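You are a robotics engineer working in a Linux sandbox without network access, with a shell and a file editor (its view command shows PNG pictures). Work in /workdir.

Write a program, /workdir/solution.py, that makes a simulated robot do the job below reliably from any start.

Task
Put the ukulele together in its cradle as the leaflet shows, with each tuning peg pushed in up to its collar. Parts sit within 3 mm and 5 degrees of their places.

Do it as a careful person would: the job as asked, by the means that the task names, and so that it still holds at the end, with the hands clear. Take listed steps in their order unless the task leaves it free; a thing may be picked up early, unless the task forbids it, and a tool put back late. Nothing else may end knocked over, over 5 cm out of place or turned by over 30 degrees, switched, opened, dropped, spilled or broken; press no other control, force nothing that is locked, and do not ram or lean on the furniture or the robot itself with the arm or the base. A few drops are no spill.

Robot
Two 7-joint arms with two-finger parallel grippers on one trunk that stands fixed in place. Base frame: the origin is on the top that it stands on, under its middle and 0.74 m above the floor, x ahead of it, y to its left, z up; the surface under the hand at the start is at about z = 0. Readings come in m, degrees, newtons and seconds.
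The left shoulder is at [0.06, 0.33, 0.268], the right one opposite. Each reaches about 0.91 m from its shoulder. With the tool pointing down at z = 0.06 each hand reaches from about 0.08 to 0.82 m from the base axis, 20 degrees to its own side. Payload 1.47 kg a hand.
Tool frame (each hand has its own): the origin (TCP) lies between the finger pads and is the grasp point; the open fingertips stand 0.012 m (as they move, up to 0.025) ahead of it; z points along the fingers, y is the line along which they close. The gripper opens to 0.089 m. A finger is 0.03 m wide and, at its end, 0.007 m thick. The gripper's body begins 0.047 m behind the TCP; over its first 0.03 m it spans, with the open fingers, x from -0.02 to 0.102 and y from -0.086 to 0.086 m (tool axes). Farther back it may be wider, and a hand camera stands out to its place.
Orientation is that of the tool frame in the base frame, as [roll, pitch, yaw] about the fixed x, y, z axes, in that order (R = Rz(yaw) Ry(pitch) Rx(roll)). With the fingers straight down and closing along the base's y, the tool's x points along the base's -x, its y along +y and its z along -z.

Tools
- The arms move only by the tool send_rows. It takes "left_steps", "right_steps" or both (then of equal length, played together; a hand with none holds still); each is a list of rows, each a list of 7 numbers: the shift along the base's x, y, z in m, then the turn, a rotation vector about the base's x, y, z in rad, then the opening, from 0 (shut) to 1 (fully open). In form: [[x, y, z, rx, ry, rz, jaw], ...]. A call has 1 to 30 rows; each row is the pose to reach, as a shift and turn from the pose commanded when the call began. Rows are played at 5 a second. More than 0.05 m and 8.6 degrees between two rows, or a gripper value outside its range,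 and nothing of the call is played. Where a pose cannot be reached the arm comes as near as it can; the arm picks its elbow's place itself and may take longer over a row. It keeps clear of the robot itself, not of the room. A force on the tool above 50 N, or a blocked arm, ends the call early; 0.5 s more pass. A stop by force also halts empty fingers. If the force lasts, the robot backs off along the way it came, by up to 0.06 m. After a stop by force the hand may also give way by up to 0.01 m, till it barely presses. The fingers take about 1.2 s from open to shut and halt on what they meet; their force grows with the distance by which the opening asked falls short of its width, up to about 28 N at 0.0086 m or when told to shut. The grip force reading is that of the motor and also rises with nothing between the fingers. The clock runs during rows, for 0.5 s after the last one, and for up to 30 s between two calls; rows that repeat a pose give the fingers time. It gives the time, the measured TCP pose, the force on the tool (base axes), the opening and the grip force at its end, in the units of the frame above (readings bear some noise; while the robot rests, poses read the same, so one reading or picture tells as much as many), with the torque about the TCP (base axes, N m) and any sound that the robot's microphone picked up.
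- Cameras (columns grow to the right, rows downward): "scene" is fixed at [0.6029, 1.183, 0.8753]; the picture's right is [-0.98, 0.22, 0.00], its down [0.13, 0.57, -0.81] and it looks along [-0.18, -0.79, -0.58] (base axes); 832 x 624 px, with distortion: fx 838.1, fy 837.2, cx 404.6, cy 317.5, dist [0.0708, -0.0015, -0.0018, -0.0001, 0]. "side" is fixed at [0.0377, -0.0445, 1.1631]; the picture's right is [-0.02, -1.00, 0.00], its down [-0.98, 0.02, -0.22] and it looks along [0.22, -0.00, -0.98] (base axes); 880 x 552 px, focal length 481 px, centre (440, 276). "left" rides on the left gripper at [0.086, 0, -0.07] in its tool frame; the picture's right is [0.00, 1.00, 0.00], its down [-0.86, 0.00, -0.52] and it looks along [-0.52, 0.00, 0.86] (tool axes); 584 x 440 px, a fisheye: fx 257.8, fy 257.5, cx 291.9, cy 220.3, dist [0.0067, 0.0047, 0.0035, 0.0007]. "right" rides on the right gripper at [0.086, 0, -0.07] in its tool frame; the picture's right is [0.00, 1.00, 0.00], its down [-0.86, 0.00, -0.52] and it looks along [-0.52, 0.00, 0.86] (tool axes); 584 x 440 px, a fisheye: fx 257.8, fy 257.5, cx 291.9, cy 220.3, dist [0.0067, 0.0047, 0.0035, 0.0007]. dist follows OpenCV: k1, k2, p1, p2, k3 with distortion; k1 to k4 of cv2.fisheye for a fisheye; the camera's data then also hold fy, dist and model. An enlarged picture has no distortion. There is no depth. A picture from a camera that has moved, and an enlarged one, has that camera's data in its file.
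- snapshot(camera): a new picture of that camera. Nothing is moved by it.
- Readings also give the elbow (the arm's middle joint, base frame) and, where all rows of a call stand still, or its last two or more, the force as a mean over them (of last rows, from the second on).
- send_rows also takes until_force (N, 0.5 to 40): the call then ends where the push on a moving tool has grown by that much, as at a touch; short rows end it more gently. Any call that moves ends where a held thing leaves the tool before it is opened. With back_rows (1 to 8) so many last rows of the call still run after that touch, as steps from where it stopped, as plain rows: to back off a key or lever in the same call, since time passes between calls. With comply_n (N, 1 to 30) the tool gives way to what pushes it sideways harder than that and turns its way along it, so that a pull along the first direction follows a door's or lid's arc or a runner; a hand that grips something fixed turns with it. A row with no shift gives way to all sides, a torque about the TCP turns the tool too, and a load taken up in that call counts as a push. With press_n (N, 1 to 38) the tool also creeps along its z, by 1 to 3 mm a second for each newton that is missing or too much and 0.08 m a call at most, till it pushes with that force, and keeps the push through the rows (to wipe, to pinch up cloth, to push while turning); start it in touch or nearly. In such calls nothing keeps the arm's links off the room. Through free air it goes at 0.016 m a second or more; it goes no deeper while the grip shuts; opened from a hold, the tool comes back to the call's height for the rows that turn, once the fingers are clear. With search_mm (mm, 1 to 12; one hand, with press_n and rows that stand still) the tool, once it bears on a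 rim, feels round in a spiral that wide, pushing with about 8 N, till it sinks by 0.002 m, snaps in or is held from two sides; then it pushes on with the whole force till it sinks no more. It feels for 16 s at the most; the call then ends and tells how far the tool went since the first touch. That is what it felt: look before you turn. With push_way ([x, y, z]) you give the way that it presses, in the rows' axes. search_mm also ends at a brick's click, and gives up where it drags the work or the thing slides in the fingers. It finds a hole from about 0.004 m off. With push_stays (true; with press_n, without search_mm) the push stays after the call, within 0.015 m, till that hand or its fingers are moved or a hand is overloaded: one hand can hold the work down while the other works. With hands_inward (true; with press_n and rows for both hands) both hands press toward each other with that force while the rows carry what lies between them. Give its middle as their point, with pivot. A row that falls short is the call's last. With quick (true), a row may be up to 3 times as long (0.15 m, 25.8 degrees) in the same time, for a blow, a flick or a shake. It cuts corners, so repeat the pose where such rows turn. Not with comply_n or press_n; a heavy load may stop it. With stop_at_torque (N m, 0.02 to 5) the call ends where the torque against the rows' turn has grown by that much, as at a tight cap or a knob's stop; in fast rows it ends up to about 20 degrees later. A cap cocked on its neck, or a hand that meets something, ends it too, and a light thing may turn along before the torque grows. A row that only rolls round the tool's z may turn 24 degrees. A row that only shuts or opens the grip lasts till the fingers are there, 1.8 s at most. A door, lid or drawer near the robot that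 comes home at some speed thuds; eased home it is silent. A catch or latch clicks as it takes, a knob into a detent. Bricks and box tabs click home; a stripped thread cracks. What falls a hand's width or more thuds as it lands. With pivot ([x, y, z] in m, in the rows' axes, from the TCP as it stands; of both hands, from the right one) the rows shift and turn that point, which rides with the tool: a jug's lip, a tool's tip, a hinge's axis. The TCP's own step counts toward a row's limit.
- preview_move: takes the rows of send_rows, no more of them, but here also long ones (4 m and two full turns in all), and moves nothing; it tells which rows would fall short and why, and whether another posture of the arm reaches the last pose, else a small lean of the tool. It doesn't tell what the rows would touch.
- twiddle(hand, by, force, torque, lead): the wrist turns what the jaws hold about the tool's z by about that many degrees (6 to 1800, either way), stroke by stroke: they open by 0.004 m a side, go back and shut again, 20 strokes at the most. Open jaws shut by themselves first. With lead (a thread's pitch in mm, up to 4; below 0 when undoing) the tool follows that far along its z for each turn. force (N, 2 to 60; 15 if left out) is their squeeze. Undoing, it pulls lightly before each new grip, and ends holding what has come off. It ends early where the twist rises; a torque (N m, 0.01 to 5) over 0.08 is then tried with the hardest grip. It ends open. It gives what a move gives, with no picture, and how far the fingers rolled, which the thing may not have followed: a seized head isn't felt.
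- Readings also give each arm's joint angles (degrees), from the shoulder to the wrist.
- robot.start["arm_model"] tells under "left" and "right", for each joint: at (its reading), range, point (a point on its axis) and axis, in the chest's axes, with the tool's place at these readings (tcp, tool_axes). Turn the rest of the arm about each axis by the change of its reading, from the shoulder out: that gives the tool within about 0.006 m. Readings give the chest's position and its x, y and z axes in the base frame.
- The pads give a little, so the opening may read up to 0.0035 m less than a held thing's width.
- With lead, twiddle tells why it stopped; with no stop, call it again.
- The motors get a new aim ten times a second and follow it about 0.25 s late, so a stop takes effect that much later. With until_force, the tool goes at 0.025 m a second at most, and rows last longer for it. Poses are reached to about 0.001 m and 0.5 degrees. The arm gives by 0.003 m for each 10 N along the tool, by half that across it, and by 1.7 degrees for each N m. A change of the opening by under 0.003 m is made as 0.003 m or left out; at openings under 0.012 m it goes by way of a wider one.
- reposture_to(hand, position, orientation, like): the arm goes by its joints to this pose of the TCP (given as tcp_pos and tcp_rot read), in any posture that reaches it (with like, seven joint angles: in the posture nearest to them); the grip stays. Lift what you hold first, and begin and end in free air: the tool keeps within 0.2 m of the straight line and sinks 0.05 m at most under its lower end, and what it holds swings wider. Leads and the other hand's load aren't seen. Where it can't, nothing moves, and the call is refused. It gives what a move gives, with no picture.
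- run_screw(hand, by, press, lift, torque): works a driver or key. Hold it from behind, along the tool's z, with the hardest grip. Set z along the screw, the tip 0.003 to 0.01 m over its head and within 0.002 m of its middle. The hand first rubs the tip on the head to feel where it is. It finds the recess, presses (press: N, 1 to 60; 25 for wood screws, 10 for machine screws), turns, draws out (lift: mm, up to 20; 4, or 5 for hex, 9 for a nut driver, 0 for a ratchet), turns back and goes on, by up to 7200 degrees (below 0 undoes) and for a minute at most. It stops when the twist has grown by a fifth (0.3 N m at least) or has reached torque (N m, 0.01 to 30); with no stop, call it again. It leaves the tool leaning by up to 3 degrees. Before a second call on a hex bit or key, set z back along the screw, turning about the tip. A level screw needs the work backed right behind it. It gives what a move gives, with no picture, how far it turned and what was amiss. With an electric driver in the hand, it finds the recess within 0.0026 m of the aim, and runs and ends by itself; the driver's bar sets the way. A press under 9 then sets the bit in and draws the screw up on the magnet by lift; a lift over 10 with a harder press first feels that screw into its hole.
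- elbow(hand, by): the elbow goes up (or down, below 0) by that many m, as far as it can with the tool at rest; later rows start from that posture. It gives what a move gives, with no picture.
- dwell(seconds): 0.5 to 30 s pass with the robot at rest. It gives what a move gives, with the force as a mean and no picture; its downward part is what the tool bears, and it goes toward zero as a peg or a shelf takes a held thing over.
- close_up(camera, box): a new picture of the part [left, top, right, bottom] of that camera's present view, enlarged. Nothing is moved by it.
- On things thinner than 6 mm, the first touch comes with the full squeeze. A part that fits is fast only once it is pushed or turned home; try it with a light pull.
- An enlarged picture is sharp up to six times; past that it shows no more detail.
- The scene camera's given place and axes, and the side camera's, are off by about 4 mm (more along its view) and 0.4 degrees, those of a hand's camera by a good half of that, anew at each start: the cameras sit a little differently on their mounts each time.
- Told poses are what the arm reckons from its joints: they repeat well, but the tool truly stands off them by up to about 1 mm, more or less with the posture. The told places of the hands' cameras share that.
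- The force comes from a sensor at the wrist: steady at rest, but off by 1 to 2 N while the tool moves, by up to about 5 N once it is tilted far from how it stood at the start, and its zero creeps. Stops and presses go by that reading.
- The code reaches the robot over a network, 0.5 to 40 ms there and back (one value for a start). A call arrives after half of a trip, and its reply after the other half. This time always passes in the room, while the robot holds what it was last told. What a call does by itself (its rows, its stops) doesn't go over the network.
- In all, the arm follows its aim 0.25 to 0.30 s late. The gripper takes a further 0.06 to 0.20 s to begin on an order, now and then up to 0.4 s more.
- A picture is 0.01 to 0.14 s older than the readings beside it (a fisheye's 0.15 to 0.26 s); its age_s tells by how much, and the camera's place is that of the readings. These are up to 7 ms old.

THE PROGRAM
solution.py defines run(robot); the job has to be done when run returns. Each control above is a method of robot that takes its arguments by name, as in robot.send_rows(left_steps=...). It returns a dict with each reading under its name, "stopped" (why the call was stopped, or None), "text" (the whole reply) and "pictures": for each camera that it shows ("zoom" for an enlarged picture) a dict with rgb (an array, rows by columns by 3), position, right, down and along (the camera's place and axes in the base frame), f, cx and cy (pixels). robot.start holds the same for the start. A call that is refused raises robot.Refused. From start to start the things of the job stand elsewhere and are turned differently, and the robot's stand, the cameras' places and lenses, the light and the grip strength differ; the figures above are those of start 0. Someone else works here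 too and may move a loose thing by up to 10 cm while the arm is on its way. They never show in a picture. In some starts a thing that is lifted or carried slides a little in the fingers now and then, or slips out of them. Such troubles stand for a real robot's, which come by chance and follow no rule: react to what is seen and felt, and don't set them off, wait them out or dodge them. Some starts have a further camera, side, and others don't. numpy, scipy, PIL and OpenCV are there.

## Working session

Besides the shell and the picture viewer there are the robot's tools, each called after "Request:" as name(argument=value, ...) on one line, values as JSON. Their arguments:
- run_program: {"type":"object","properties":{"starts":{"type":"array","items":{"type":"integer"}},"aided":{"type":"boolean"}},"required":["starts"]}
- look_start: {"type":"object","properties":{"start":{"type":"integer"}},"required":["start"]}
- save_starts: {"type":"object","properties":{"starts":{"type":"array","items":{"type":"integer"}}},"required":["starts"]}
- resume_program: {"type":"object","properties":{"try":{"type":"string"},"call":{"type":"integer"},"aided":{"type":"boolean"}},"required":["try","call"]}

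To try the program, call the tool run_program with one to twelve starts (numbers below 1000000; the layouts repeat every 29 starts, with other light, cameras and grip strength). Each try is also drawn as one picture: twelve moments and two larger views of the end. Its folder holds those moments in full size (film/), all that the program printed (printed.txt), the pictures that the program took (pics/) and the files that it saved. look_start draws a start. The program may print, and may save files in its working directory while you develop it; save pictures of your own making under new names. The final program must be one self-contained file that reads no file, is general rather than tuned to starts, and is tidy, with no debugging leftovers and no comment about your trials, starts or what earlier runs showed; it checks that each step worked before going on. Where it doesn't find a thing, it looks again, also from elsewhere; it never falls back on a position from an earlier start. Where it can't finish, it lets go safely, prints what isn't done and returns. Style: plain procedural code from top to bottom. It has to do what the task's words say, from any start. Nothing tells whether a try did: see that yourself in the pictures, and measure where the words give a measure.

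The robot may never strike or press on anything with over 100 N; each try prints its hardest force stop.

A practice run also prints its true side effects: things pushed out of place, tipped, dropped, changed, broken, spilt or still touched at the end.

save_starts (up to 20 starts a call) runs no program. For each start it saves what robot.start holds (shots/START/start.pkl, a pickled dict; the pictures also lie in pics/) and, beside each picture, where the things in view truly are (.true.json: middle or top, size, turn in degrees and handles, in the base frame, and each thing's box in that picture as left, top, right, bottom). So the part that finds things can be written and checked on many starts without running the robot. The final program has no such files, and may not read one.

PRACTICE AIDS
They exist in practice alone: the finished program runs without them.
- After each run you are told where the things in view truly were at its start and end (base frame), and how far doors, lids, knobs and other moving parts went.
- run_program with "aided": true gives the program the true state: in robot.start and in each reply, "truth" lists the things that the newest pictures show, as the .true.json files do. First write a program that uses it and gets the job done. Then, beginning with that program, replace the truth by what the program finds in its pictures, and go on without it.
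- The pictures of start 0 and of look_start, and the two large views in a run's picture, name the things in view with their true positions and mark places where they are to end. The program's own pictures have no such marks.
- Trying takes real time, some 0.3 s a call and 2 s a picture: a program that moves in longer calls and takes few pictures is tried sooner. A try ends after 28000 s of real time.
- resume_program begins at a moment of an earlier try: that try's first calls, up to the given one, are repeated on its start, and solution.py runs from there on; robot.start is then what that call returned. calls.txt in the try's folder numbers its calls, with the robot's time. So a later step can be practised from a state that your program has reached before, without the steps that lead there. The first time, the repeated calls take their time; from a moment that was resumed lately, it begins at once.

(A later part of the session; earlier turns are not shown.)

```bash
cd /workdir && cat src/e_arm.py src/f_room.py src/g_move.py src/h_survey.py
```

```text
# ---------------------------------------------------------------- the arms

UPPER_ARM = np.array([0.0525, 0.0, 0.293])
FOREARM = np.array([-0.0775, 0.0, 0.3425])
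WRIST_TO_TOOL = np.array([-0.076, 0.0, 0.247])
FULL_OPENING = 89.0
POINTING_DOWN = np.diag([-1.0, 1.0, -1.0, 1.0])


def spins(axis, angles):
    return Rotation.from_rotvec(np.outer(angles, np.eye(3)["xyz".index(axis)])).as_matrix()


def wrapped(angles):
    return (angles + np.pi) % (2 * np.pi) - np.pi


def link_frames(arm, joints):
    """Axes of upper arm, forearm, wrist and tool, and the places of elbow, wrist and tool."""
    q = (np.atleast_2d(joints) * arm.signs * DEG).T
    upper = spins("z", q[0]) @ spins("y", q[1]) @ spins("z", q[2])
    fore = upper @ spins("y", q[3])
    hand = fore @ spins("z", q[4]) @ spins("y", q[5])
    elbow = arm.shoulder + upper @ UPPER_ARM
    wrist = elbow + fore @ FOREARM
    return (upper, fore, hand, hand @ spins("z", q[6] + np.pi)), (elbow, wrist, wrist + hand @ WRIST_TO_TOOL)


def postures(arm, pose, margin=4.0):
    """Sets of joint angles, in degrees, that put the tool at the pose."""
    q7 = np.arange(-172, 173, 4) * DEG
    hand = pose[:3, :3] @ spins("z", -q7 - np.pi)
    reach = (pose[:3, 3] - arm.shoulder) @ hand - WRIST_TO_TOOL
    cosine = (norm(reach) ** 2 - UPPER_ARM @ UPPER_ARM - FOREARM @ FOREARM) / (2 * norm(UPPER_ARM) * norm(FOREARM))
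    q4 = np.arccos(np.clip(cosine, -1, 1)) + np.arccos(unit(UPPER_ARM) @ unit(FOREARM))
    span = spins("y", -q4) @ UPPER_ARM + FOREARM
    sine = -reach[:, 1] / span[:, 0]
    keep = np.flatnonzero((np.abs(cosine) < 0.96) & (np.abs(sine) < 1))
    if not len(keep):
        return np.zeros((0, 7))
    q5 = np.concatenate([np.arcsin(sine[keep]), np.pi - np.arcsin(sine[keep])])
    q4, q7, hand, reach, span = (value[np.tile(keep, 2)] for value in (q4, q7, hand, reach, span))
    q6 = np.arctan2(span[:, 0] * np.cos(q5), span[:, 2]) - np.arctan2(reach[:, 0], reach[:, 2])
    upper = hand @ spins("y", -q6) @ spins("z", -q5) @ spins("y", -q4)
    q1 = np.arctan2(upper[:, 1, 2], upper[:, 0, 2])
    q2 = np.arccos(np.clip(upper[:, 2, 2], -1, 1))
    q3 = np.arctan2(upper[:, 2, 1], -upper[:, 2, 0])
    joints = np.vstack([np.c_[q1, q2, q3, q4, q5, q6, q7], np.c_[q1 + np.pi, -q2, q3 + np.pi, q4, q5, q6, q7]])
    joints = wrapped(joints * arm.signs) / DEG
    return joints[np.all((joints > arm.limits[:, 0] + margin) & (joints < arm.limits[:, 1] - margin), axis=1)]


# ---------------------------------------------------------------- keeping clear

SAFE_HEIGHT = 0.105
LINK_RADII = np.array([0.065] * 4 + [0.055] * 4 + [0.05] * 4)
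CAMERA_POLE = np.array([(-0.12 * z, 0, z, 0.05 if z < 0.15 else 0.03) for z in np.arange(0, 0.9, 0.04)])


def fingertip(opening):
    """How far the fingertips stand ahead of the TCP, in mm; the fingers swing on links."""
    return np.sqrt(55 ** 2 - (opening / 2 - 9.035) ** 2) - 30.04


@functools.lru_cache(maxsize=None)
def gripper_model(width, spare=0.0, margin=0.0):
    """The gripper in its tool frame, with the room its fingers sweep as they open from width by spare mm a side."""
    tip = max(fingertip(width), fingertip(width + 2 * spare)) + margin
    root, inner, outer = fingertip(width + 2 * spare) - 38, width / 2 - margin, width / 2 + spare + margin
    pieces = [solid(corners(both(15 + margin), (side * inner, side * (outer + 7)), [tip])
                    + corners(both(15 + margin), (side * inner, side * (outer + 10)), [root]), False)
              for side in both(1)]
    pieces += [solid(corners(both(19), both(outer + 17), [root])
                     + corners(both(19), both(outer + 42), (root - 23, root - 60)), False),
               block((-20, 102), both(48), (-77, -47), False), block((-39, 106), both(55), (-150, -77), False)]
    return model_of(pieces)


def distance_to(model, points):
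    """How far points in a model's frame lie outside its solids (a little less than the true distance)."""
    return np.min([(points @ planes[:, :3].T + planes[:, 3]).max(axis=-1) for planes in model.solids], axis=0)


def link_balls(arm, joints):
    """Centres of the balls that cover the arm's links, and the tool's axes and place, for each set of joints."""
    (upper, fore, _, axes), (elbow, wrist, tool) = link_frames(arm, joints)
    bend = elbow + fore @ [-0.0775, 0, 0.06]
    centres = [arm.shoulder + upper @ [0, 0, 0.1], arm.shoulder + upper @ [0, 0, 0.2], elbow, bend]
    centres += [bend + share * (wrist - bend) for share in (0.25, 0.5, 0.75, 1)]
    centres += [tool - back * axes[:, :, 2] for back in (0.27, 0.21, 0.16, 0.12)]
    return np.stack(centres, axis=1), axes, tool


def hand_balls(arm):
    """Balls (centre and radius, in the tool frame) that cover the gripper and its load."""
    half = arm.opening / 2
    balls = [(80, 0, -75, 35), (0, 0, -70, 45)]
    balls += [ball for side in both(1) for ball in ((0, side * (half + 12), -45, 35), (0, side * (half + 4), 5, 20))]
    balls = np.array(balls) * MM
    if arm.load:
        points = apply(arm.hold, thinned(arm.load.kind.model.skin, 20 * MM))
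        balls = np.vstack([balls, np.c_[points, np.full(len(points), 12 * MM)]])
    return balls


def all_balls(arm, joints):
    links, axes, tool = link_balls(arm, joints)
    hand = hand_balls(arm)
    centres = np.concatenate([links, hand[:, :3] @ axes.transpose(0, 2, 1) + tool[:, None]], axis=1)
    return centres, np.r_[LINK_RADII, hand[:, 3]]


def other_arm(cell, arm):
    return cell.arms[arm is cell.arms[0]]


def room(cell, arm, joints, travelling=False):
    """The clearance of the arm's links for each set of joints; when travelling, also that of hand and load."""
    centres, radii = all_balls(arm, joints)
    if not travelling:
        centres, radii = centres[:, :len(LINK_RADII)], LINK_RADII
    other = other_arm(cell, arm)
    theirs, their_radii = all_balls(other, other.joints)
    stands = [(*each.shoulder[:2], z, 0.055) for each in (other, arm) for z in np.linspace(0, arm.shoulder[2], 6)]
    balls = np.vstack([np.c_[theirs[0], their_radii], CAMERA_POLE, stands])
    apart = cdist(centres.reshape(-1, 3), balls[:, :3]).reshape(*centres.shape[:2], -1) - balls[:, 3]
    apart[:, :2, -6:] = 1
    gaps = [apart.min(axis=2), centres[..., 2] - (0.065 if travelling else 0.03),
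            cell.far[0] - centres[..., 0], centres[..., 1] - cell.near[1]]
    gaps += [distance_to(thing.kind.model, apply(inv(thing.pose), centres)) for thing in named(cell, "leaflet")]
    return (np.min(gaps, axis=0) - radii).min(axis=1)


def best_posture(cell, arm, pose, like=None):
    """The joint angles that reach the pose most comfortably, as (cost, joints); the cost is infinite if none do."""
    joints = postures(arm, pose)
    if not len(joints):
        return np.inf, None
    clear = room(cell, arm, joints)
    slack = np.minimum(joints - arm.limits[:, 0], arm.limits[:, 1] - joints).min(axis=1)
    cost = np.abs(joints[:, [2, 4]]).sum(axis=1) / 120 + np.maximum(0, 1 - slack / 20) ** 2
    cost += np.maximum(0, joints[:, 3] - 125) / 25 + np.where(clear < 0.005, np.inf, np.maximum(0, 2 - clear / 0.025) ** 2)
    best = np.argmin(cost if like is None else cost + norm(joints - like) / 10)
    return cost[best], joints[best]


def way_cost(cell, arm, start, end):
    """What it costs to go straight from one set of joint angles to another; infinite if the way is not clear."""
    shares = np.linspace(0, 1, 4 + int(np.abs(end - start).max() / 5))[:, None]
    path = start + shares * (end - start)
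    clear, places = room(cell, arm, path, True), link_frames(arm, path)[1][2]
    strays = norm(places - places[0] - shares * (places[-1] - places[0])).max()
    sinks = places[[0, -1], 2].min() - places[:, 2].min()
    if clear.min() < min(0.015, clear[0] - 0.002, clear[-1] - 0.002) or strays > 0.19 or sinks > 0.045:
        return np.inf
    return 1 + np.abs(end - start).max() / 180 + np.maximum(0, 0.04 - clear.min()) * 30


# ---------------------------------------------------------------- moving and looking

CAMERA_AXES = np.array([[0, 1, 0], [-0.856, 0, -0.517], [-0.517, 0, 0.856]])
CAMERA_PLACE = np.array([0.086, 0.0, -0.07])
WIDE_BOX = [157, 0, 427, 270]


def take_readings(cell, reply):
    for arm in cell.arms:
        arm.tool = shift(*reply[arm.name + "_tcp_pos"])
        arm.tool[:3, :3] = Rotation.from_euler("xyz", reply[arm.name + "_tcp_rot"], degrees=True).as_matrix()
        arm.joints = np.array(reply[arm.name + "_joint angles"], float)
        arm.force = np.array(reply[arm.name + "_wrist_force"], float)
        arm.opening = reply[arm.name + "_opening"] / MM
    for arm in cell.arms:
        if arm.load:
            arm.load.pose = arm.tool @ arm.hold
            if arm.opening < arm.least_opening:
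                lost, arm.load = arm.load, None
                lost.strayed = True
                raise RuntimeError(f"the {lost.name} slipped out of the fingers")
    return reply.get("stopped")


def send(cell, arm, steps, **options):
    """Play steps, each a shift and turn from the present pose; tells why they were stopped, if they were."""
    rows = [[*map(float, step), float(arm.jaw / FULL_OPENING)] for step in steps]
    return take_readings(cell, cell.robot.send_rows(**{arm.name + "_steps": rows}, **options))


def glide(cell, arm, pose, pace=25.0, **options):
    """Move straight to a pose, by pace mm a row."""
    distance, angle = gap(arm.tool, pose)
    count = int(np.clip(np.ceil(max(distance / pace, angle / 6)), 1, 28))
    shares = np.minimum(np.arange(1, count + 3) / count, 1)
    return send(cell, arm, np.outer(shares, step_between(arm.tool, pose)), **options)


def move(cell, arm, pose, pace=25.0):
    stopped = glide(cell, arm, pose, pace)
    if stopped or max(gap(arm.tool, pose)) > 4:
        raise RuntimeError(f"the {arm.name} arm did not arrive: {stopped}")


def set_jaw(cell, arm, opening):
    arm.jaw = min(opening, FULL_OPENING)
    send(cell, arm, np.zeros((3, 6)))


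def raised(arm, pose):
    """The pose lifted until hand and load pass over all that lies on the table."""
    balls = hand_balls(arm)
    return shift(z=max(0, SAFE_HEIGHT - np.min(apply(pose, balls[:, :3])[:, 2] - balls[:, 3]))) @ pose


def looking(x, y, z, heading, lean=0):
    """The tool pointing down at a place, with its camera looking toward the heading."""
    return shift(x, y, z) @ turn("z", heading) @ turn("y", -lean) @ POINTING_DOWN


def route(cell, arm, goal):
    """The sets of joint angles by way of which the arm reaches the goal in the clear."""
    best, stops = way_cost(cell, arm, arm.joints, goal), [goal]
    if best > 3.5:
        middle = (arm.joints + goal) / 2
        places = corners((0.28, 0.42), arm.shoulder[1] * np.array([0.2, 0.7, 1.1]), (0.25, 0.4))
        for place in places + [link_frames(arm, end)[1][2][0] * [1, 1, 0] + 0.38 * UP for end in (arm.joints, goal)]:
            comfort, joints = best_posture(cell, arm, looking(*place, 180))
            for wrist in (arm.joints[6], middle[6], goal[6]) if comfort < np.inf else ():
                stop = np.r_[joints[:6], wrist]
                cost = way_cost(cell, arm, arm.joints, stop) + way_cost(cell, arm, stop, goal)
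                if cost < best:
                    best, stops = cost, [stop, goal]
    if best == np.inf:
        raise RuntimeError(f"the {arm.name} arm has no clear way")
    return stops


def travel(cell, arm, pose, like=None):
    """Take the tool to a pose, over the top of everything on the table."""
    high = raised(arm, pose)
    comfort, joints = best_posture(cell, arm, high, like)
    if comfort == np.inf:
        raise RuntimeError(f"the {arm.name} arm cannot reach")
    if np.abs(joints - arm.joints).max() > 35 or norm((pose - arm.tool)[:2, 3]) > 0.04:
        if gap(arm.tool, raised(arm, arm.tool))[0] > 3:
            move(cell, arm, raised(arm, arm.tool))
        for stop in route(cell, arm, joints):
            (_, _, _, axes), (_, _, place) = link_frames(arm, stop)
            angles = Rotation.from_matrix(axes[0]).as_euler("xyz", degrees=True)
            stopped = take_readings(cell, cell.robot.reposture_to(
                hand=arm.name, position=place[0].tolist(), orientation=angles.tolist(), like=stop.tolist()))
            if stopped:
                raise RuntimeError(f"the {arm.name} arm was stopped: {stopped}")
        take_readings(cell, cell.robot.dwell(seconds=0.5))
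    move(cell, arm, pose)


def park(cell, arm):
    """Put an arm beyond its end of the ukulele, from where its camera watches the work."""
    x, y = named(cell, "body")[0].pose[:2, 3]
    pose = looking(x, y + 0.33, 0.3, -90, 20) if arm.name == "left" else looking(x, y - 0.54, 0.3, 90, 20)
    if max(gap(arm.tool, pose)) > 5:
        travel(cell, arm, pose)
    if arm.jaw < FULL_OPENING and not arm.load:
        set_jaw(cell, arm, FULL_OPENING)


def picture(cell, arm, points=None):
    """An undistorted view from a hand's camera: a wide one, or one enlarged to hold the points."""
    box = WIDE_BOX
    if points is not None:
        rays = unit((apply(inv(arm.tool), points) - CAMERA_PLACE) @ CAMERA_AXES.T)
        spots = [292, 220] + 258 * np.arccos(rays[:, 2:]) * unit(rays[:, :2])
        low, high = np.clip([spots.min(axis=0), spots.max(axis=0)], [110, 0], [474, 370])
        half = np.clip(np.max(high - low) / 2 + 14, 45, 165)
        middle = np.maximum((low + high) / 2, half)
        box = [*map(float, middle - half), *map(float, middle + half)]
    shot = cell.robot.close_up(camera=arm.name, box=box)["pictures"]["zoom"]
    told = shift(*shot["position"])
    told[:3, :3] = Rotation.from_matrix(np.c_[shot["right"], shot["down"], shot["along"]]).as_matrix()
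    image = cv2.GaussianBlur(np.asarray(shot["rgb"], np.float32), (0, 0), 0.7)
    if points is None:
        arm.table = table_tint(image)
    return Record(arm=arm, told=told, pose=told @ arm.mount, f=shot["f"], centre=np.array([shot["cx"], shot["cy"]]) - 0.5,
                  image=image, table=arm.table, grain=4.0, open=np.ones(image.shape[:2], np.float32), fields={},
                  screens=[(gripper_model(round(each.opening), 0, 2), each.tool) for each in cell.arms])


# ---------------------------------------------------------------- the survey

LOOKOUTS = {"left": [(0.42, 0.1, 180), (0.24, 0.08, 150), (0.3, 0.14, 60), (0.42, 0.42, 180)],
            "right": [(0.45, -0.12, 180), (0.24, -0.1, 210), (0.17, -0.06, 100), (0.52, -0.34, 180), (0.3, -0.42, 160)]}


def named(cell, name):
    return [thing for thing in cell.things if thing.name == name and thing.pose is not None]


def screens_for(cell, *subjects):
    """The models and poses of all known things but the subjects."""
    known = [thing for thing in cell.things if thing.pose is not None and not thing.strayed]
    screens = [(thing.kind.model, thing.pose) for thing in known if all(thing is not each for each in subjects)]
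    return screens + [(CRADLE, body.pose @ shift_mm(z=-1.5)) for body in named(cell, "body")]


def centre_of(thing):
    return apply(thing.pose, thing.kind.middle)


def levelled(pose, height):
    return shift(*pose[:2, 3], height) @ turn("z", np.arctan2(pose[1, 0], pose[0, 0]) / DEG)


def table_shows(views, points):
    """For each view and point, how much the picture looks like bare table there; not a number if it is out of view."""
    shares = []
    for view in views:
        spots = pixels(view, points)
        alike = likeness(view, colours_at(view.image, spots[None])[0], TABLE)
        shares.append(np.where(in_picture(view, spots) & (spots[:, 1] < 0.93 * len(view.image)), alike, np.nan))
    return np.array(shares)


def measure_table(cell):
    """Note the bare parts of the table and its extent; walls stand along its far and right edges."""
    grid = np.array(corners(np.arange(-0.2, 1.0, 0.01), np.arange(-0.9, 0.9, 0.01), [0]))
    shares = table_shows(cell.views, grid)
    bare = np.nansum(shares, axis=0) > 0.3 * np.isfinite(shares).sum(axis=0)
    bare = cv2.morphologyEx(bare.reshape(120, 180).astype(np.uint8), cv2.MORPH_OPEN, np.ones((5, 5))).ravel() > 0
    cell.near, cell.far = np.percentile(grid[bare, :2], [0.3, 99.7], axis=0)
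    cell.bare = grid[np.all(np.isnan(shares), axis=0) < (np.nan_to_num(shares).max(axis=0) > 0.5) & bare]


def calibrate_cameras(cell, body):
    for arm, headings in zip(cell.arms, ((0, 120, 240), (90, 190, 290))):
        park(cell, other_arm(cell, arm))
        views = []
        for heading in headings:
            above = body.pose[:2, 3] + 0.1 * (arm.shoulder[:2] - body.pose[:2, 3])
            travel(cell, arm, looking(*above, 0.26, heading))
            views.append(picture(cell, arm, apply(body.pose, body.kind.hull)))
        arm.mount, seen = calibrate(body.kind.model, body.pose, views)
        body.pose = levelled(seen, body.pose[2, 3])
        cell.views += views
        for view in cell.views:
            view.pose = view.told @ view.arm.mount
        score = edge_score(body.kind.model, seen, views)
        dbg("calibrated", arm.name, score, pstr(arm.mount), pstr(seen))
        if score < 0.6:
            raise RuntimeError("the body is not where it seemed to be")


def survey(cell):
    """Look over the whole table, calibrate the hand cameras on the body, and note where everything lies."""
    for arm in cell.arms:
        for x, y, heading in LOOKOUTS[arm.name]:
            travel(cell, arm, looking(x, y, 0.42, heading))
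            cell.views.append(picture(cell, arm))
    measure_table(cell)
    dbg("table", cell.near, cell.far)
    for name, kind in KINDS.items():
        found = search(kind, cell.views, screens_for(cell), tries=12 if kind.size > 0.13 else 60)
        dbg("found", name, [(round(float(score), 2), (apply(pose, kind.middle) / MM).round().tolist()) for score, pose in found[:5 if name == "peg" else 2]])
        for thing, (score, pose) in zip([thing for thing in cell.things if thing.name == name], found):
            thing.pose = pose
        if name == "body":
            body = named(cell, "body")[0]
            body.pose = levelled(body.pose, 60 * MM)
            calibrate_cameras(cell, body)
```

```bash
cd /workdir && cat src/i_plan.py src/j_pick.py src/k_fit.py src/m_run.py
```

```text
# ---------------------------------------------------------------- choosing a grip

# Where each part may be pinched: (middle of the pinch, turn of the closing line from the part's y,
# width, half length and half height of the faces pinched, handicap), all in mm and degrees.
PINCHES = {
    "brace": [((x, 0, -8), 0, 10, 16, 8, abs(x) / 20) for x in (0, 25, -25, 46, -46)],
    "neck": [((x, 0, -5), 0, 44 - 0.046 * x, 16, 5, abs(x - 85) / 40) for x in (85, 55, 155)],
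    "soundboard": [((-51.65, 0, 3.2), 0, 62.2, 2, 3.2, 0)],
    "rosette": [((0, 0, -2), 0, 57.8, 3, 2, 0)],
    "bridge": [((0, 0, -4.5), 0, 24, 16, 4.5, 0), ((0, 0, -4.5), 90, 72, 12, 4.5, 1.5),
               ((20, 0, -4.5), 0, 24, 16, 4.5, 1.5), ((-20, 0, -4.5), 0, 24, 16, 4.5, 1.5)],
    "saddle": [((0, 0, -8), 0, 4, 19, 8, 0), ((0, 0, -8), 90, 39, 2, 8, 1.5)],
    "string guide": [((0, 0, -8), 0, 6, 18, 8, 0), ((0, 0, -8), 90, 36, 3, 8, 1.5)],
    "fretboard": [((x, 0, -2.7), 0, 40.7 - 0.048 * x, 16, 2.7, abs(x) / 25) for x in (0, 30, -30, 60, -60)],
    "peg": [((-19.5, 0, 0), 0, 21, 6, 4, 0), ((-0.8, 0, 0), 90, 54.5, 3, 3, 1.5)],
}


@functools.lru_cache(maxsize=None)
def grips_for(name):
    """All ways to hold a part: the pose of the tool in the part's frame, the width, and how poor the hold is."""
    grips = []
    for middle, closing, width, length, height, handicap in PINCHES[name]:
        face = np.array(corners(np.linspace(-length, length, 13), [0], np.linspace(-height, height, 17))) * MM
        leans = range(0, 360, 15) if closing else [*range(-45, 46, 15), 180]
        for side, lean, aside in itertools.product((0, 180), leans, (0, 5, -5, 10, -10, 15, -15)):
            axes = turn("z", side) @ turn("y", lean) @ POINTING_DOWN
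            across, _, along = apply(inv(axes), face).T / MM
            for depth in np.linspace(along.min(), along.max(), 9)[2:] + 0.01:
                covered = (np.abs(across - aside) < 15) & (along < depth)
                if covered.mean() > 0.15:
                    pinch = shift_mm(*middle) @ turn("z", closing) @ axes
                    cost = handicap + 3 * (1 - covered.mean()) + 0.006 * aside ** 2 + 0.02 * abs(aside)
                    grips.append(Record(tool=pinch @ shift_mm(aside, 0, depth - fingertip(width)), width=width, cost=cost))
    return grips


def obstacles_near(cell, thing, pose):
    """Points on everything that the gripper could meet when it holds the thing at the pose."""
    points = np.vstack([apply(place, model.skin) for model, place in screens_for(cell, thing)])
    stands = [(*arm.shoulder[:2], 0.064, 0.012) for arm in cell.arms] + [(0, 0, 0.052, 0.13)]
    stands += [(*arm.shoulder[:2], 0.05, 0.3) for arm in cell.arms]
    rims = [circle(radius, (x, y, z), sides=48) for x, y, radius, top in stands for z in np.arange(top, 0, -0.01)]
    points = np.vstack([points, *rims])
    box = thing.kind.model.box
    away = (apply(inv(pose), points) @ box[:, :3].T + box[:, 3]).max(axis=1)
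    tall = points[:, 2] > apply(pose, thing.kind.hull)[:, 2].min() + np.where(away < 0.03, -0.012, 0)
    return np.vstack([points[tall & (away < 0.03)], thinned(points[tall & (away < 0.2)], 9 * MM)])


def crowding(cell, obstacles, tool, width, spare):
    """What it costs that things are near the gripper at this pose; infinite if it would touch one."""
    gripper = gripper_model(width, spare)
    hull = apply(tool, gripper.hull)
    floor = hull[:, 2].min() / MM
    if floor < 0.6 or hull[:, 0].max() > cell.far[0] - 0.01 or hull[:, 1].min() < cell.near[1] + 0.01:
        return np.inf
    clear = distance_to(gripper, apply(inv(tool), obstacles)).min(initial=1) / MM
    return np.inf if clear < 0.6 else 0.25 * max(0, 3 - min(clear, floor)) ** 2 + 0.03 * max(0, 10 - clear)


def clutter(cell, tool, width, spare):
    """The share of the fingers' room that no picture shows to be empty."""
    spots = corners(np.linspace(-16, 16, 7), [side * (width / 2 + spare + out) for side in both(1) for out in (2, 8)],
                    [fingertip(width) - 2])
    return np.mean(np.nan_to_num(table_shows(cell.views, apply(tool, np.array(spots) * MM))).max(axis=0) < 0.4)


def tilt_of(tool):
    return np.arccos(np.clip(-tool[2, 2], -1, 1)) / DEG


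def comfort(cell, arm, tool, known):
    """The best posture for a tool pose, remembered in known for all poses that are much the same."""
    if any(hand is arm and max(np.divide(gap(tool, pose), (30, 10))) < 1 for hand, pose in cell.balked):
        return np.inf, None
    key = arm.name, *np.round(tool[:3] * [8, 8, 8, 40]).ravel()
    if key not in known:
        cost, joints = best_posture(cell, arm, tool)
        known[key] = cost + 0.4 * (gap(arm.tool, tool)[1] > 20 or gap(arm.tool, tool)[0] > 120), joints
    return known[key]


def plan_grip(cell, thing, onward, arms):
    """The cheapest way to pick the thing up, or None.

    onward(arm, grip, limit) gives the cost and the particulars of what follows, if that costs less than limit.
    """
    obstacles, known, options = obstacles_near(cell, thing, thing.pose), {}, []
    for twin, grip in itertools.product(thing.kind.twins, grips_for(thing.name)):
        tool = thing.pose @ twin @ grip.tool
        if tilt_of(tool) < 50:
            options.append((grip.cost + (tilt_of(tool) / 25) ** 2, grip, twin, tool))
    best = Record(cost=14, arm=None)
    for cost, grip, twin, tool in sorted(options, key=lambda option: option[0]):
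        near = None
        for arm in arms if cost < best.cost else ():
            strain, joints = comfort(cell, arm, tool, known)
            if cost + strain < best.cost:
                near = near or min((crowding(cell, obstacles, tool, grip.width, spare) + handicap, spare)
                                   for spare, handicap in ((4.5, 0), (2, 1)))
            if near and cost + strain + near[0] < best.cost:
                rest, goal = onward(arm, grip, best.cost - cost - strain - near[0])
                if goal and cost + strain + near[0] + rest < best.cost:
                    total = cost + strain + near[0] + rest + 2 * clutter(cell, tool, grip.width, near[1]) ** 0.5
                    if total < best.cost:
                        best = Record(cost=total, arm=arm, grip=grip, twin=twin, tool=tool, joints=joints,
                                      spare=near[1], goal=goal)
    return best if best.arm else None


def to_places(cell, thing, places):
    """An onward step for plan_grip: to set the thing at one of the places, each (handicap, pose)."""
    known, crowds, nearby = {}, {}, {}

    def onward(arm, grip, limit):
        goal = None
        for number, (handicap, pose) in enumerate(places):
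            tool = pose @ grip.tool
            cost = handicap + (tilt_of(tool) / 15) ** 2
            if cost < limit:
                strain, joints = comfort(cell, arm, tool, known)
                spot, key = tuple(np.round(apply(pose, thing.kind.middle), 2)), (number, id(grip))
                if cost + strain < limit and key not in crowds:
                    if spot not in nearby:
                        nearby[spot] = obstacles_near(cell, thing, pose)
                    crowds[key] = crowding(cell, nearby[spot], tool, grip.width, 3)
                if cost + strain < limit and cost + strain + crowds[key] < limit:
                    limit, goal = cost + strain + crowds[key], Record(pose=pose, joints=joints)
        return limit, goal

    return onward


def seats_of(thing):
    return [(0, thing.host.pose @ thing.seat @ twin) for twin in thing.kind.twins]


def free_places(cell, thing):
    """Poses in which the thing would stand upright on bare table, away from all else and easy to reach."""
    taken = [apply(pose, thinned(model.skin, 0.01)) for model, pose in screens_for(cell, thing)]
    taken += [apply(final_pose(part), thinned(part.kind.model.skin, 0.01)) for part in cell.things if part.host]
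    spots = cell.bare[np.all(np.round(cell.bare[:, :2] * 100) % 2 == 0, axis=1)]
    radius = thing.kind.size / 2 + 0.02
    bareness = np.sum(cdist(spots, cell.bare) < radius, axis=1) / (np.pi * (radius * 100) ** 2)
    clear = cdist(spots[:, :2], np.vstack(taken)[:, :2]).min(axis=1) - thing.kind.size / 2
    reach = cdist(spots[:, :2], [arm.shoulder[:2] for arm in cell.arms]).min(axis=1)
    cost = 30 * np.maximum(0, 0.95 - bareness) + 100 * np.maximum(0, 0.05 - clear) + ((reach - 0.38) / 0.15) ** 2
    cost += norm(spots - centre_of(thing)) + 30 * np.maximum(0, 0.18 - spots[:, 0])
    places = []
    for _ in range(3):
        spot = spots[np.argmin(cost)]
        for heading, twin in itertools.product(range(0, 360, 30), thing.kind.twins[:4]):
            stand = shift(*-thing.kind.middle[:2], -thing.kind.hull[:, 2].min())
            places.append((cost.min(), shift(*spot) @ turn("z", heading) @ stand @ twin))
        cost[norm(spots - spot) < 0.12] = np.inf
    return places


def final_pose(thing):
    return final_pose(thing.host) @ thing.seat if thing.host else thing.pose


# ---------------------------------------------------------------- picking up

SURE = 0.42


def refit(cell, thing, views, doubt, axes=None):
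    """The thing's pose as the views show it near where it was thought to be, with the fit's score."""
    model, screens = thing.kind.model, screens_for(cell, thing)
    starts = thing.pose, rough_fit(model, thing.pose, views, doubt, screens, axes)[0]
    fits = [fit(model, thing.pose, views, doubt, 1.5, screens, axes, start) for start in starts]
    return max(fits, key=lambda entry: entry[1])


def lying_flat(kind, pose):
    """The nearest pose in which a thing lies flat on the table."""
    upmost = pose[:3, np.argmax(np.abs(pose[2, :3]))]
    level = nudged(pose, np.r_[0, 0, 0, np.cross(upmost * np.sign(upmost[2]), UP)])
    return shift(z=-apply(level, kind.hull)[:, 2].min()) @ level


def locate(cell, thing, views):
    pose, score = refit(cell, thing, views, spread(3, (8, 8, 5) if thing.kind.size < 0.1 else 3))
    flat = lying_flat(thing.kind, pose)
    if gap(pose, flat)[0] < 4 and gap(pose, flat)[1] < 12 and thing.name != "peg":
        flat, flat_score = fit(thing.kind.model, flat, views, spread((3, 3, 0.3), (0.05, 0.05, 5)), 2,
                               screens_for(cell, thing))
        if flat_score > score - 0.05:
            pose, score = flat, flat_score
    dbg("locate", thing.name, score, pstr(pose), "moved", gap(thing.pose, pose))
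    dbg_show("locate", views, thing.kind.model, pose, screens_for(cell, thing))
    if score < SURE:
        thing.strayed = True
        raise RuntimeError(f"the {thing.name} is not where it was seen")
    thing.pose = pose


def hover_over(tool):
    return shift(z=0.025) @ tool @ shift(z=-0.03)


def inspect(cell, thing, plan):
    """Measure a lying thing from two places on the way to its grip."""
    arm, near = plan.arm, hover_over(plan.tool)
    park(cell, other_arm(cell, arm))
    set_jaw(cell, arm, FULL_OPENING)
    asides = [raised(arm, near @ shift(x, y, -0.03)) for x, y in ((0, 0.07), (0, -0.07), (-0.07, 0), (0.05, 0), (0, 0))]
    roomy = []
    for pose in asides:
        cost, joints = best_posture(cell, arm, pose, plan.joints)
        roomy.append(min(room(cell, arm, joints, True)[0], 0.02) if cost < np.inf else -1)
    travel(cell, arm, asides[np.argmax(roomy)], plan.joints)
    views = [picture(cell, arm, apply(thing.pose, thing.kind.hull))]
    move(cell, arm, raised(arm, near))
    move(cell, arm, near)
    locate(cell, thing, views + [picture(cell, arm, apply(thing.pose, thing.kind.hull))])


def vantage(cell, point, heading=None):
    """A comfortable way to point a tool down at a place, its camera looking as nearly as may be toward the heading."""
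    best = Record(cost=np.inf)
    for arm, turning, lean in itertools.product(cell.arms, range(0, 360, 30), (0, 20, -20)):
        tool = looking(*point, turning, lean)
        cost, joints = best_posture(cell, arm, raised(arm, hover_over(tool)))
        cost += abs(lean) / 20 + (0 if heading is None else 2 * abs(wrapped((turning - heading) * DEG)))
        if cost < best.cost and room(cell, arm, joints, True)[0] > 0.015:
            best = Record(cost=cost, arm=arm, joints=joints, tool=shift(z=-0.025) @ raised(arm, hover_over(tool)) @ shift(z=0.03))
    if best.cost == np.inf:
        raise RuntimeError("no arm can look there")
    return best


def settle(cell, arm, pose, tolerance=0.2):
    """Correct the tool's pose until the readings agree with it."""
    for _ in range(4):
        distance, angle = gap(arm.tool, pose)
        if distance < tolerance and angle < tolerance:
            break
        glide(cell, arm, pose)
    dbg("settled", _, step_between(pose, arm.tool) / spread(1, 1))


def grasp(cell, thing, plan):
    arm, width = plan.arm, plan.grip.width
    closing = plan.tool[:3, 1]
    above = shift(*0.022 * unit(UP - closing * closing[2])) @ plan.tool
    set_jaw(cell, arm, width + 2 * plan.spare)
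    move(cell, arm, above)
    settle(cell, arm, above, 0.5)
    glide(cell, arm, plan.tool, 2.5, until_force=6)
    if gap(arm.tool, plan.tool)[0] > 2:
        cell.balked.append((arm, plan.tool))
        glide(cell, arm, above)
        raise RuntimeError(f"the fingers met something beside the {thing.name}")
    settle(cell, arm, plan.tool, 0.5)
    set_jaw(cell, arm, 0)
    send(cell, arm, np.zeros((3, 6)))
    dbg("grasped", arm.opening, width, arm.force)
    if not width - 4.5 < arm.opening < width + 2 or arm.opening < 1:
        set_jaw(cell, arm, width + 2 * plan.spare)
        move(cell, arm, above)
        raise RuntimeError(f"the fingers missed the {thing.name}")
    thing.pose = thing.pose @ plan.twin
    slide = step_between(inv(plan.grip.tool), inv(arm.tool) @ thing.pose)
    arm.load, arm.hold = thing, shift(slide[0], 0, slide[2]) @ inv(plan.grip.tool)
    arm.least_opening = max(arm.opening - 6, arm.opening / 2)
    move(cell, arm, shift(z=0.03) @ arm.tool, 6)


def release(cell, arm):
    """Open the fingers a little and draw them up."""
    arm.load = None
    set_jaw(cell, arm, max(arm.opening + 7, 13))
    move(cell, arm, shift(z=0.02) @ arm.tool @ shift(z=-0.02), 8)


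def set_down(cell, arm, pose, joints):
    """Stand the load on the table at the pose, and let go."""
    tool = pose @ inv(arm.hold)
    travel(cell, arm, shift(z=0.02) @ tool, joints)
    glide(cell, arm, shift(z=-0.003) @ tool, 1, until_force=3)
    release(cell, arm)


def choose_grip(cell, thing, aside):
    """A grip that takes the thing to its seat, or failing that (or if it is to go aside) to a free place."""
    plan = None if aside else plan_grip(cell, thing, to_places(cell, thing, seats_of(thing)), cell.arms)
    if plan:
        plan.direct = True
    if not plan or plan.cost > 8:
        detour = plan_grip(cell, thing, to_places(cell, thing, free_places(cell, thing)), cell.arms)
        if detour and (not plan or detour.cost + 2.5 < plan.cost):
            plan, detour.direct = detour, False
    dbg("plan", thing.name, *([plan.arm.name, plan.direct, plan.cost, plan.grip.cost, plan.grip.width, plan.spare, pstr(plan.grip.tool), plan.joints.round()] if plan else []))
    return plan


def pick_up(cell, thing, aside=False):
    """Look closely at the thing, and take it as soon as the best grip is the one that the hand hovers over."""
    looked = None
    for _ in range(4):
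        plan = choose_grip(cell, thing, aside)
        if looked and not plan:
            break
        if looked and plan.arm is looked.arm and max(np.divide(gap(plan.tool, looked.tool), (40, 20))) < 1:
            grasp(cell, thing, plan)
            return plan
        looked = plan or vantage(cell, centre_of(thing))
        inspect(cell, thing, looked)
    raise RuntimeError(f"there is no grip on the {thing.name}")


# ---------------------------------------------------------------- fitting a part

def sight_seat(cell, arm, thing, doubt):
    """Measure a part and its seat in the same pictures, from this hand and from the watching one."""
    host, seat = thing.host, thing.host.pose @ thing.seat
    points = np.vstack([apply(thing.pose, thing.kind.hull), apply(seat, thing.kind.hull),
                        apply(seat, np.array(corners(both(32), both(32), [0])) * MM)])
    own, other = picture(cell, arm, points), picture(cell, other_arm(cell, arm), points)
    (seen, score), (watched, watch_score) = (refit(cell, host, [view], spread((1.5, 1.5, 0.5), (0.15, 0.15, 0.5)))
                                             for view in (own, other))
    other.pose = seen @ inv(watched) @ other.pose
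    views = [own, other] if watch_score > SURE else [own]
    pose, part_score = refit(cell, thing, views, doubt, arm.tool)
    dbg("sight", thing.name, "scores", score, watch_score, part_score, "host", step_between(host.pose, seen) / spread(1, 1), "part", step_between(inv(arm.tool) @ thing.pose, inv(arm.tool) @ pose) / spread(1, 1))
    dbg_show("host", [own, other], host.kind.model, seen, screens_for(cell, host))
    dbg_show("part", [own, other], thing.kind.model, pose, screens_for(cell, thing))
    seat = min((seen @ thing.seat @ twin for twin in thing.kind.twins), key=lambda twin: gap(twin, pose)[1])
    return pose, part_score, seat


def insert(cell, arm, thing, goal):
    way = goal.pose[:3, 0] if thing.name == "peg" else -UP

    def tool_at(seat, out):
        return shift(*-way * out * MM) @ seat @ inv(arm.hold)

    def still_out():
        return (seat - thing.pose)[:3, 3] @ way / MM

    seat = goal.pose
    travel(cell, arm, shift(z=0.03) @ tool_at(seat, thing.depth + 6), goal.joints)
    for out in (None, thing.depth + 5):
        if out:
            move(cell, arm, tool_at(seat, out), 10)
        pose, score, seat = sight_seat(cell, arm, thing, spread((2, 0.5, 1), (0.5, 2, 0.5)))
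        arm.hold = inv(arm.tool) @ pose
    settle(cell, arm, tool_at(seat, thing.depth + 2))
    rest = arm.force
    for k in range(3):
        glide(cell, arm, tool_at(seat, -8), 1, until_force=4)
        dbg("fed", still_out(), arm.force - rest, step_between(seat, thing.pose) / spread(1, 1))
        if still_out() < thing.depth - 2:
            break
        turns = np.linspace(0, 6 * np.pi, 28)
        across = np.outer(np.cos(turns), seat[:3, 1]) + np.outer(np.sin(turns), np.cross(way, seat[:3, 1]))
        steps = np.c_[across * (np.linspace(0.3, 1.2 + 0.6 * k, 28) * MM)[:, None], np.zeros((28, 3))]
        send(cell, arm, np.vstack([steps, np.zeros((2, 6))]), press_n=4, push_way=way.tolist())
        dbg("wiggled", still_out(), arm.force - rest, step_between(seat, thing.pose) / spread(1, 1))
    for force in (5, 12, 22, 35):
        send(cell, arm, np.zeros((12, 6)), press_n=force, push_way=way.tolist())
        dbg("pressed", force, still_out(), arm.force - rest)
    send(cell, arm, np.zeros((10, 6)), press_n=2, push_way=way.tolist())
    dbg("eased", still_out(), arm.force - rest)
    release(cell, arm)
    set_jaw(cell, arm, FULL_OPENING)
    thing.pose = seat
    pose, score, seat = sight_seat(cell, arm, thing, spread(3, 3))
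    dbg("RESULT", thing.name, score, step_between(np.eye(4), inv(seat) @ pose) / spread(1, 1))
    thing.pose = thing.host.pose @ thing.seat


# ---------------------------------------------------------------- the job

# The steps of the leaflet: the part, what it goes into, its pose there, and how deep it goes in (mm).
STEPS = [
    ("brace", "body", shift_mm(-19.7, 0, -3) @ turn("z", 90), 16),
    ("neck", "body", shift_mm(120.15, 0, 3.35), 36),
    ("soundboard", "body", shift_mm(0, 0, 3.3), 6.7),
    ("rosette", "soundboard", shift_mm(45.16, 0, 4), 8),
    ("bridge", "soundboard", shift_mm(-51.65, 0, 9) @ turn("z", 90), 8.4),
    ("saddle", "bridge", shift_mm(0, 0, 10), 6),
    ("string guide", "neck", shift_mm(175.7, 0, 9) @ turn("z", 90), 7),
    ("fretboard", "neck", shift_mm(71, 0, 5.4), 5.8),
] + [("peg", "neck", shift_mm(x, 28.05 * side, -14.5) @ turn("z", -90 * side), 26.5)
     for side in both(1) for x in (216.4, 261.2)]


def new_cell(robot):
    """Everything that the program knows about the robot and the table."""
    arms = []
    for name in HANDS:
        model = robot.start["arm_model"][name]
        sign = np.sign(model["axis"][0][2])
        arms.append(Record(name=name, signs=np.array([sign, 1] * 3 + [sign]), limits=np.array(model["range"]),
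                           shoulder=np.add(model["point"][0], robot.start["chest position"]),
                           mount=np.eye(4), jaw=FULL_OPENING, load=None, table=None))
    things = [Record(name=name, kind=KINDS[name], pose=None, strayed=False, host=None)
              for name in ("leaflet", "body", "rack", "holder")]
    for name, host, seat, depth in STEPS:
        host = next(thing for thing in things if thing.name == host)
        things.append(Record(name=name, kind=KINDS[name], pose=None, strayed=False, host=host, seat=seat,
                             depth=depth, fitted=False))
    cell = Record(robot=robot, arms=arms, things=things, views=[], balked=[],
                  near=np.array([-0.1, -0.55]), far=np.array([0.7, 0.7]))
    take_readings(cell, robot.start)
    return cell


def run(robot):
    cell = new_cell(robot)
    survey(cell)
    for thing in [thing for thing in cell.things if thing.host]:
        for attempt in range(3):
            try:
                plan = pick_up(cell, thing)
                if not plan.direct:
                    set_down(cell, plan.arm, plan.goal.pose, plan.goal.joints)
                    continue
                insert(cell, plan.arm, thing, plan.goal)
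                break
            except (RuntimeError, robot.Refused) as trouble:
                dbg("TROUBLE", trouble)
                if any(arm.load for arm in cell.arms):
                    return
```

```bash
cd /workdir && cat dev/logger.py dev/mock.py dev/mk.sh dev/live.py dev/show.py dev/tab.py; ls; ls runs 2>/dev/null
```

```text
# development wrapper
import pickle as _pk, time as _time, traceback as _tb
_LOG, _TXT, _SHOW = [], [], []


def _fmt(x):
    if isinstance(x, (np.ndarray, float, np.floating)) or (isinstance(x, tuple) and x and isinstance(x[0], (float, np.floating))):
        return str(np.round(x, 2).tolist()).replace(', ', ' ')
    return str(x)


def dbg(*a):
    _TXT.append('[%d] ' % (len(_LOG) - 1) + ' '.join(map(_fmt, a)))


def dbg_show(tag, views, model, pose, screens):
    names = {id(k.model): n for n, k in KINDS.items()}; names[id(CRADLE)] = 'cradle'
    _SHOW.append((len(_LOG) - 1, tag, [(v.call, v.pose.copy()) for v in views], names[id(model)], pose, [(names[id(m)], p) for m, p in screens]))


def pstr(T):
    return _fmt(T[:3, 3] / MM) + _fmt(Rotation.from_matrix(T[:3, :3]).as_euler('xyz', degrees=True))


_picture = picture


def picture(*a, **k):
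    v = _picture(*a, **k); v.call = len(_LOG) - 1
    return v


class _Proxy:
    def __init__(self, robot):
        self._r = robot; self.start = robot.start; self.Refused = robot.Refused
        _LOG.append(('start', {}, {k: v for k, v in robot.start.items() if k != 'pictures'}))

    def __getattr__(self, name):
        def call(**kw):
            try:
                r = getattr(self._r, name)(**kw)
            except self._r.Refused as e:
                _LOG.append((name, kw, {'refused': str(e)})); dbg('REFUSED', name, e); raise
            _LOG.append((name, kw, {k: v for k, v in r.items() if k != 'pictures'}))
            if name != 'close_up':
                for l in r['text'].split('\n'):
                    if not l.startswith(('clock:', 'left_', 'right_', 'chest ', 'left joints', 'right joints')): dbg('SAYS', l[:170])
            return r
        return call


_run = run


def run(robot):
    t0 = _time.time(); c0 = _time.process_time()
    try:
        _run(_Proxy(robot))
    except Exception:
        dbg(_tb.format_exc()); raise
    finally:
        dbg('real', _time.time() - t0, 'cpu', _time.process_time() - c0)
        _pk.dump(_LOG, open('log.pkl', 'wb')); _pk.dump(_SHOW, open('show.pkl', 'wb')); open('dbg.txt', 'w').write('\n'.join(_TXT) + '\n')
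# kinematic stand-in for the robot, with perfect vision: checks planning on all layouts.  mock.py half [layouts] [-v]
from t7 import *
from tab import truth
for _f in sorted(glob.glob('/workdir/src/[e-z]*.py')): exec(compile(open(_f).read(),_f,'exec'))
import time,traceback
VERB='-v' in sys.argv
OUT=[]
def dbg(*a):
    t=' '.join(str(np.round(x,2).tolist()) if isinstance(x,(np.ndarray,float)) else str(x) for x in a)
    if VERB: print(t[:200])
    if a[0]=='plan' and len(a)>2: OUT.append(f"{a[1][:3]}:{a[2][0]}{'' if a[3] in (True,'seat') else '*'+str(a[3])[:1]}{a[4]:.0f}")
    elif a[0] in ('TROUBLE','plan'): OUT.append('<'+t+'>')
def dbg_show(*a): pass
class Refused(Exception): pass
class Mock:
    Refused=Refused
    def __init__(s,n):
        s.start=pickle.load(open(f'/workdir/shots/{n}/start.pkl','rb'));s.r={k:v for k,v in s.start.items() if k.startswith(HANDS)};s.n=0;s.held={}
    def put(s,h,T,q):
        s.r[h+'_tcp_pos']=T[:3,3].tolist();s.r[h+'_tcp_rot']=Rotation.from_matrix(T[:3,:3]).as_euler('xyz',degrees=True);s.r[h+'_joint angles']=q
    def arm(s,h): return s.cell.arms[HANDS.index(h)]
    def dwell(s,**k): s.n+=1;return dict(s.r)
    def reposture_to(s,hand,position,orientation,like):
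        s.n+=1;T=shift(*position);T[:3,:3]=Rotation.from_euler('xyz',orientation,degrees=True).as_matrix();s.put(hand,T,like);return dict(s.r)
    def send_rows(s,**k):
        s.n+=1;h='left' if 'left_steps' in k else 'right';a=s.arm(h);R=np.array(k[h+'_steps']);assert len(R)<=30
        d=np.diff(np.vstack([np.zeros(7),R]),axis=0);assert norm(d[:,:3]).max()<=.05 and norm(d[:,3:6]).max()<=8.6*DEG
        T=nudged(a.tool,R[-1,:6]);ld=a.load
        if ld is not None and 'until_force' in k:
            P=T@a.hold;S=min((p for _,p in seats_of(ld)),key=lambda p:gap(p,P)[1]);w=S[:3,0] if ld.name=='peg' else -UP;o=(P-S)[:3,3]@w
            if gap(S,P)[0]<15 and o>0: T=shift(*-w*o)@T
            T=shift(z=max(0,-apply(P,ld.kind.hull)[:,2].min()))@T
        J=postures(a,T,0);st=None
        if not len(J) or norm(J-a.joints).min()>90: st='mock: falls short'
        else: s.put(h,T,J[norm(J-a.joints).argmin()])
        s.r[h+'_opening']=R[-1,6]*.089 if R[-1,6]>0 else s.held.get(h,0)*1e-3
        if R[-1,6]>0: s.held.pop(h,None)
        return dict(s.r,stopped=st)
def true_pose(t):
    n=NAMES[t['name']];k=KINDS[n];yaw=t['yaw']+(90 if n in('brace','bridge','saddle','string guide','peg') else 0);R=turn('z',yaw)
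    if n in('saddle','string guide','brace') and t['tilt']>60: R=R@turn('x',90)
    if n=='leaflet': return shift(*t['centre'][:2])@R@shift(0,-.0965)
    return shift(*t['centre'])@R@shift(*-k.middle)
def survey(cell):
    cell.robot.cell=cell;tr=truth(LAY);b=[t for t in tr if t['name']=='ukulele body'][0]['centre']
    for arm in cell.arms:
        for x,y,hd in LOOKOUTS[arm.name]: travel(cell,arm,looking(x,y,.42,hd))
    for t in tr:
        th=[x for x in cell.things if x.name==NAMES[t['name']] and x.pose is None]
        if th: th[0].pose=true_pose(t)
    for x in cell.things:
        if x.name=='rack': x.pose=shift(b[0]+.035,b[1]-.54,.0045)
        if x.name=='holder': x.pose=shift(b[0]-.0855,b[1]-.2305,.012)@turn('z',-90)
        if x.name=='body': x.pose=shift(b[0],b[1],.06)@turn('z',-90)
    cell.things=[x for x in cell.things if x.pose is not None]
    cell.near=np.array([-.06,b[1]-.755]);cell.far=np.array([b[0]+.45,b[1]+.47])
    g=np.array(corners(np.arange(-6,int(cell.far[0]*100))/100,np.arange(int(cell.near[1]*100),int(cell.far[1]*100))/100,[0]))
    occ=np.vstack([apply(p,thinned(m.skin,.008)) for m,p in screens_for(cell)]+[corners([b[0]+.155],np.arange(b[1]-.42,b[1]+.12,.005),[0])])
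    from scipy.spatial import cKDTree
    cell.bare=g[(cKDTree(occ[:,:2]).query(g[:,:2])[0]>.008)&(cdist(g[:,:2],[(0,0),(.06,.33),(.06,-.33)]).min(1)>.065)]
def picture(*a,**k): return None
def locate(*a,**k): pass
def clutter(*a): return 0
def sight_seat(cell,arm,thing,*a,**k): return thing.pose,.8,min((p for _,p in seats_of(thing)),key=lambda p:gap(p,thing.pose)[1])
_set_jaw=set_jaw
def set_jaw(cell,arm,opening):
    f=sys._getframe(1).f_locals
    if opening==0 and 'width' in f: cell.robot.held[arm.name]=f['width']
    _set_jaw(cell,arm,opening)
if os.path.exists('/workdir/dev/mock_extra.py'): exec(open('/workdir/dev/mock_extra.py').read())
if __name__=='__main__':
  lays=[int(a) for a in sys.argv[2:] if a.isdigit()] or range(29)
  for LAY in lays[int(sys.argv[1])::2]:
    OUT.clear();t0=time.time();m=Mock(LAY)
    try: run(m)
    except Exception: print(traceback.format_exc()[-600:])
    print(LAY,f'{time.time()-t0:.0f}s',m.n,' '.join(k for k,_ in itertools.groupby(OUT))[:420],flush=True)
#!/bin/bash
cd /workdir/dev; (timeout 560 python3 mock.py 0 "$@" & timeout 560 python3 mock.py 1 "$@"; wait) 2>&1 | tail -40
# loads the current src into this namespace, with dev helpers
import os;os.environ["OMP_NUM_THREADS"]=os.environ["OPENBLAS_NUM_THREADS"]="1"
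import sys,os;sys.path.insert(0,'/workdir/dev')
from d7 import *
for _f in sorted(glob.glob('/workdir/src/*.py')): exec(compile(open(_f).read(),_f,'exec'))
def pstr(T): return str((T[:3,3]/MM).round(2).tolist())+str(Rotation.from_matrix(T[:3,:3]).as_euler('xyz',degrees=True).round(2).tolist())
def dbg(*a): pass
def draw(view,items,gamma=0.65,screens=(),crop=None,S=1):
    im=(255*(np.clip(view.image,0,255)/255.)**gamma).astype(np.uint8);im=cv2.resize(im,None,fx=S,fy=S,interpolation=cv2.INTER_CUBIC)
    allp=[]
    for model,pose in items:
        idx=visible_edges(model,pose,view,[s for s in screens if s[0] is not model])
        if not len(idx): continue
        P,_,off,cl,px=find_edges(model,pose,view,idx,0.5*MM)
        ok=cl*np.exp(-(off/np.maximum(0.4*MM,1.1*px))**2)>0.5
        for (u,v),o in zip((pixels(view,P)+.5)*S-.5,ok):
            cv2.circle(im,(int(round(u)),int(round(v))),1,(0,255,0) if o else (255,0,255),-1);allp.append((u,v))
    if crop and allp:
        a=np.array(allp);c=(a.max(0)+a.min(0))/2;r=int((a.max(0)-a.min(0)).max()/2+crop)
        im=cv2.getRectSubPix(im,(2*r,2*r),(float(c[0]),float(c[1])))
    return im
cv2.setNumThreads(1)
# show.py run start call[:tag] ... : draws the fits logged at these calls
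from t7 import *
def loadview(n,s,call,pose,_c={}):
    d=rundir(n,s)
    if d not in _c:
        L=pickle.load(open(d+'/log.pkl','rb'));F=sorted(glob.glob(d+'/pics/*_zoom.png'),key=lambda f:int(f.split('/')[-1].split('_')[0]))
        _c[d]=L,dict(zip([i for i,(name,kw,r) in enumerate(L) if name=='close_up' and 'refused' not in r],F))
    L,F=_c[d];c=load(F[call]);c.update(hand=L[call][1]['camera'],tag='wide',i=call);v=mk(c)
    if pose is not None: v.pose=pose
    r=[x[2] for x in L[:call+1] if 'left_tcp_pos' in x[2]][-1];v.tools={}
    for h in HANDS:
        T=shift(*r[h+'_tcp_pos']);T[:3,:3]=Rotation.from_euler('xyz',r[h+'_tcp_rot'],degrees=True).as_matrix();v.tools[h]=T
        v.screens.append((gripper_model(round(r[h+'_opening']*1e3),0,2),T))
    return v
def entries(n,s):
    M=lambda a:CRADLE if a=='cradle' else KINDS[a].model
    for call,tag,vs,name,pose,scr in pickle.load(open(rundir(n,s)+'/show.pkl','rb')):
        yield Record(call=call,tag=tag,name=name,model=M(name),pose=pose,screens=[(M(a),p) for a,p in scr],views=lambda vs=vs:[loadview(n,s,c,p) for c,p in vs])
if __name__=='__main__':
    n=int(sys.argv[1]);ims=[];lab=[]
    for a in sys.argv[2:]:
        s,calls=a.split(':');s=int(s);E=list(entries(n,s))
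        for c in calls.split(','):
            raw=c.endswith('r');c=int(c.rstrip('r'));e=[x for x in E if x.call==c]
            for v in (e[0].views() if e else [loadview(n,s,c,None)]):
                ims.append(draw(v,[] if raw else [(x.model,x.pose) for x in e],screens=[(x.model,x.pose) for x in e]+([q for q in e[0].screens if all(q[0] is not x.model for x in e)] if e else [])));lab.append(f'{s}:{v.i}')
    k=len(ims);sheet(ims,min(k,3) if k<=6 else 4 if k<=12 else 6,500 if k<=6 else 400 if k<=12 else 300,labels=lab)
import json,glob,pickle
def truth(s):
    out={}
    for c in ['scene','side','left','right']:
        try: t=json.load(open(f'/workdir/shots/{s}/pics/000_{c}.true.json'))
        except Exception as e: continue
        for th in t['things']:
            out[(th['name'],tuple(th['centre']))]=th
    return list(out.values())
if __name__=='__main__':
    names={}
    for s in range(29):
        for th in truth(s):
            names.setdefault(th['name'],[]).append((s,th))
    for n,l in names.items():
        print(n, set(tuple(t['size']) for s,t in l), set(tuple(t['foot_top_z']) for s,t in l), set(k for s,t in l for k in t))
        print('  ',' | '.join(f"{s}:{t['centre'][0]:.3f},{t['centre'][1]:.3f},{t['yaw']:.0f}"+(f",t{t['tilt']},z{t['centre'][2]}" if t['tilt'] not in (0,90) else '') for s,t in l))
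dev
pics
runs
shots
solution.py
src
start0
tmp
003_start0
004_start0
005_start0
005_start29
005_start58
006_start10
006_start29
007_start29
007_start30
007_start35
007_start37
007_start38
007_start39
007_start41
007_start43
007_start45
007_start47
007_start49
007_start54
008_start43
009_start43
```

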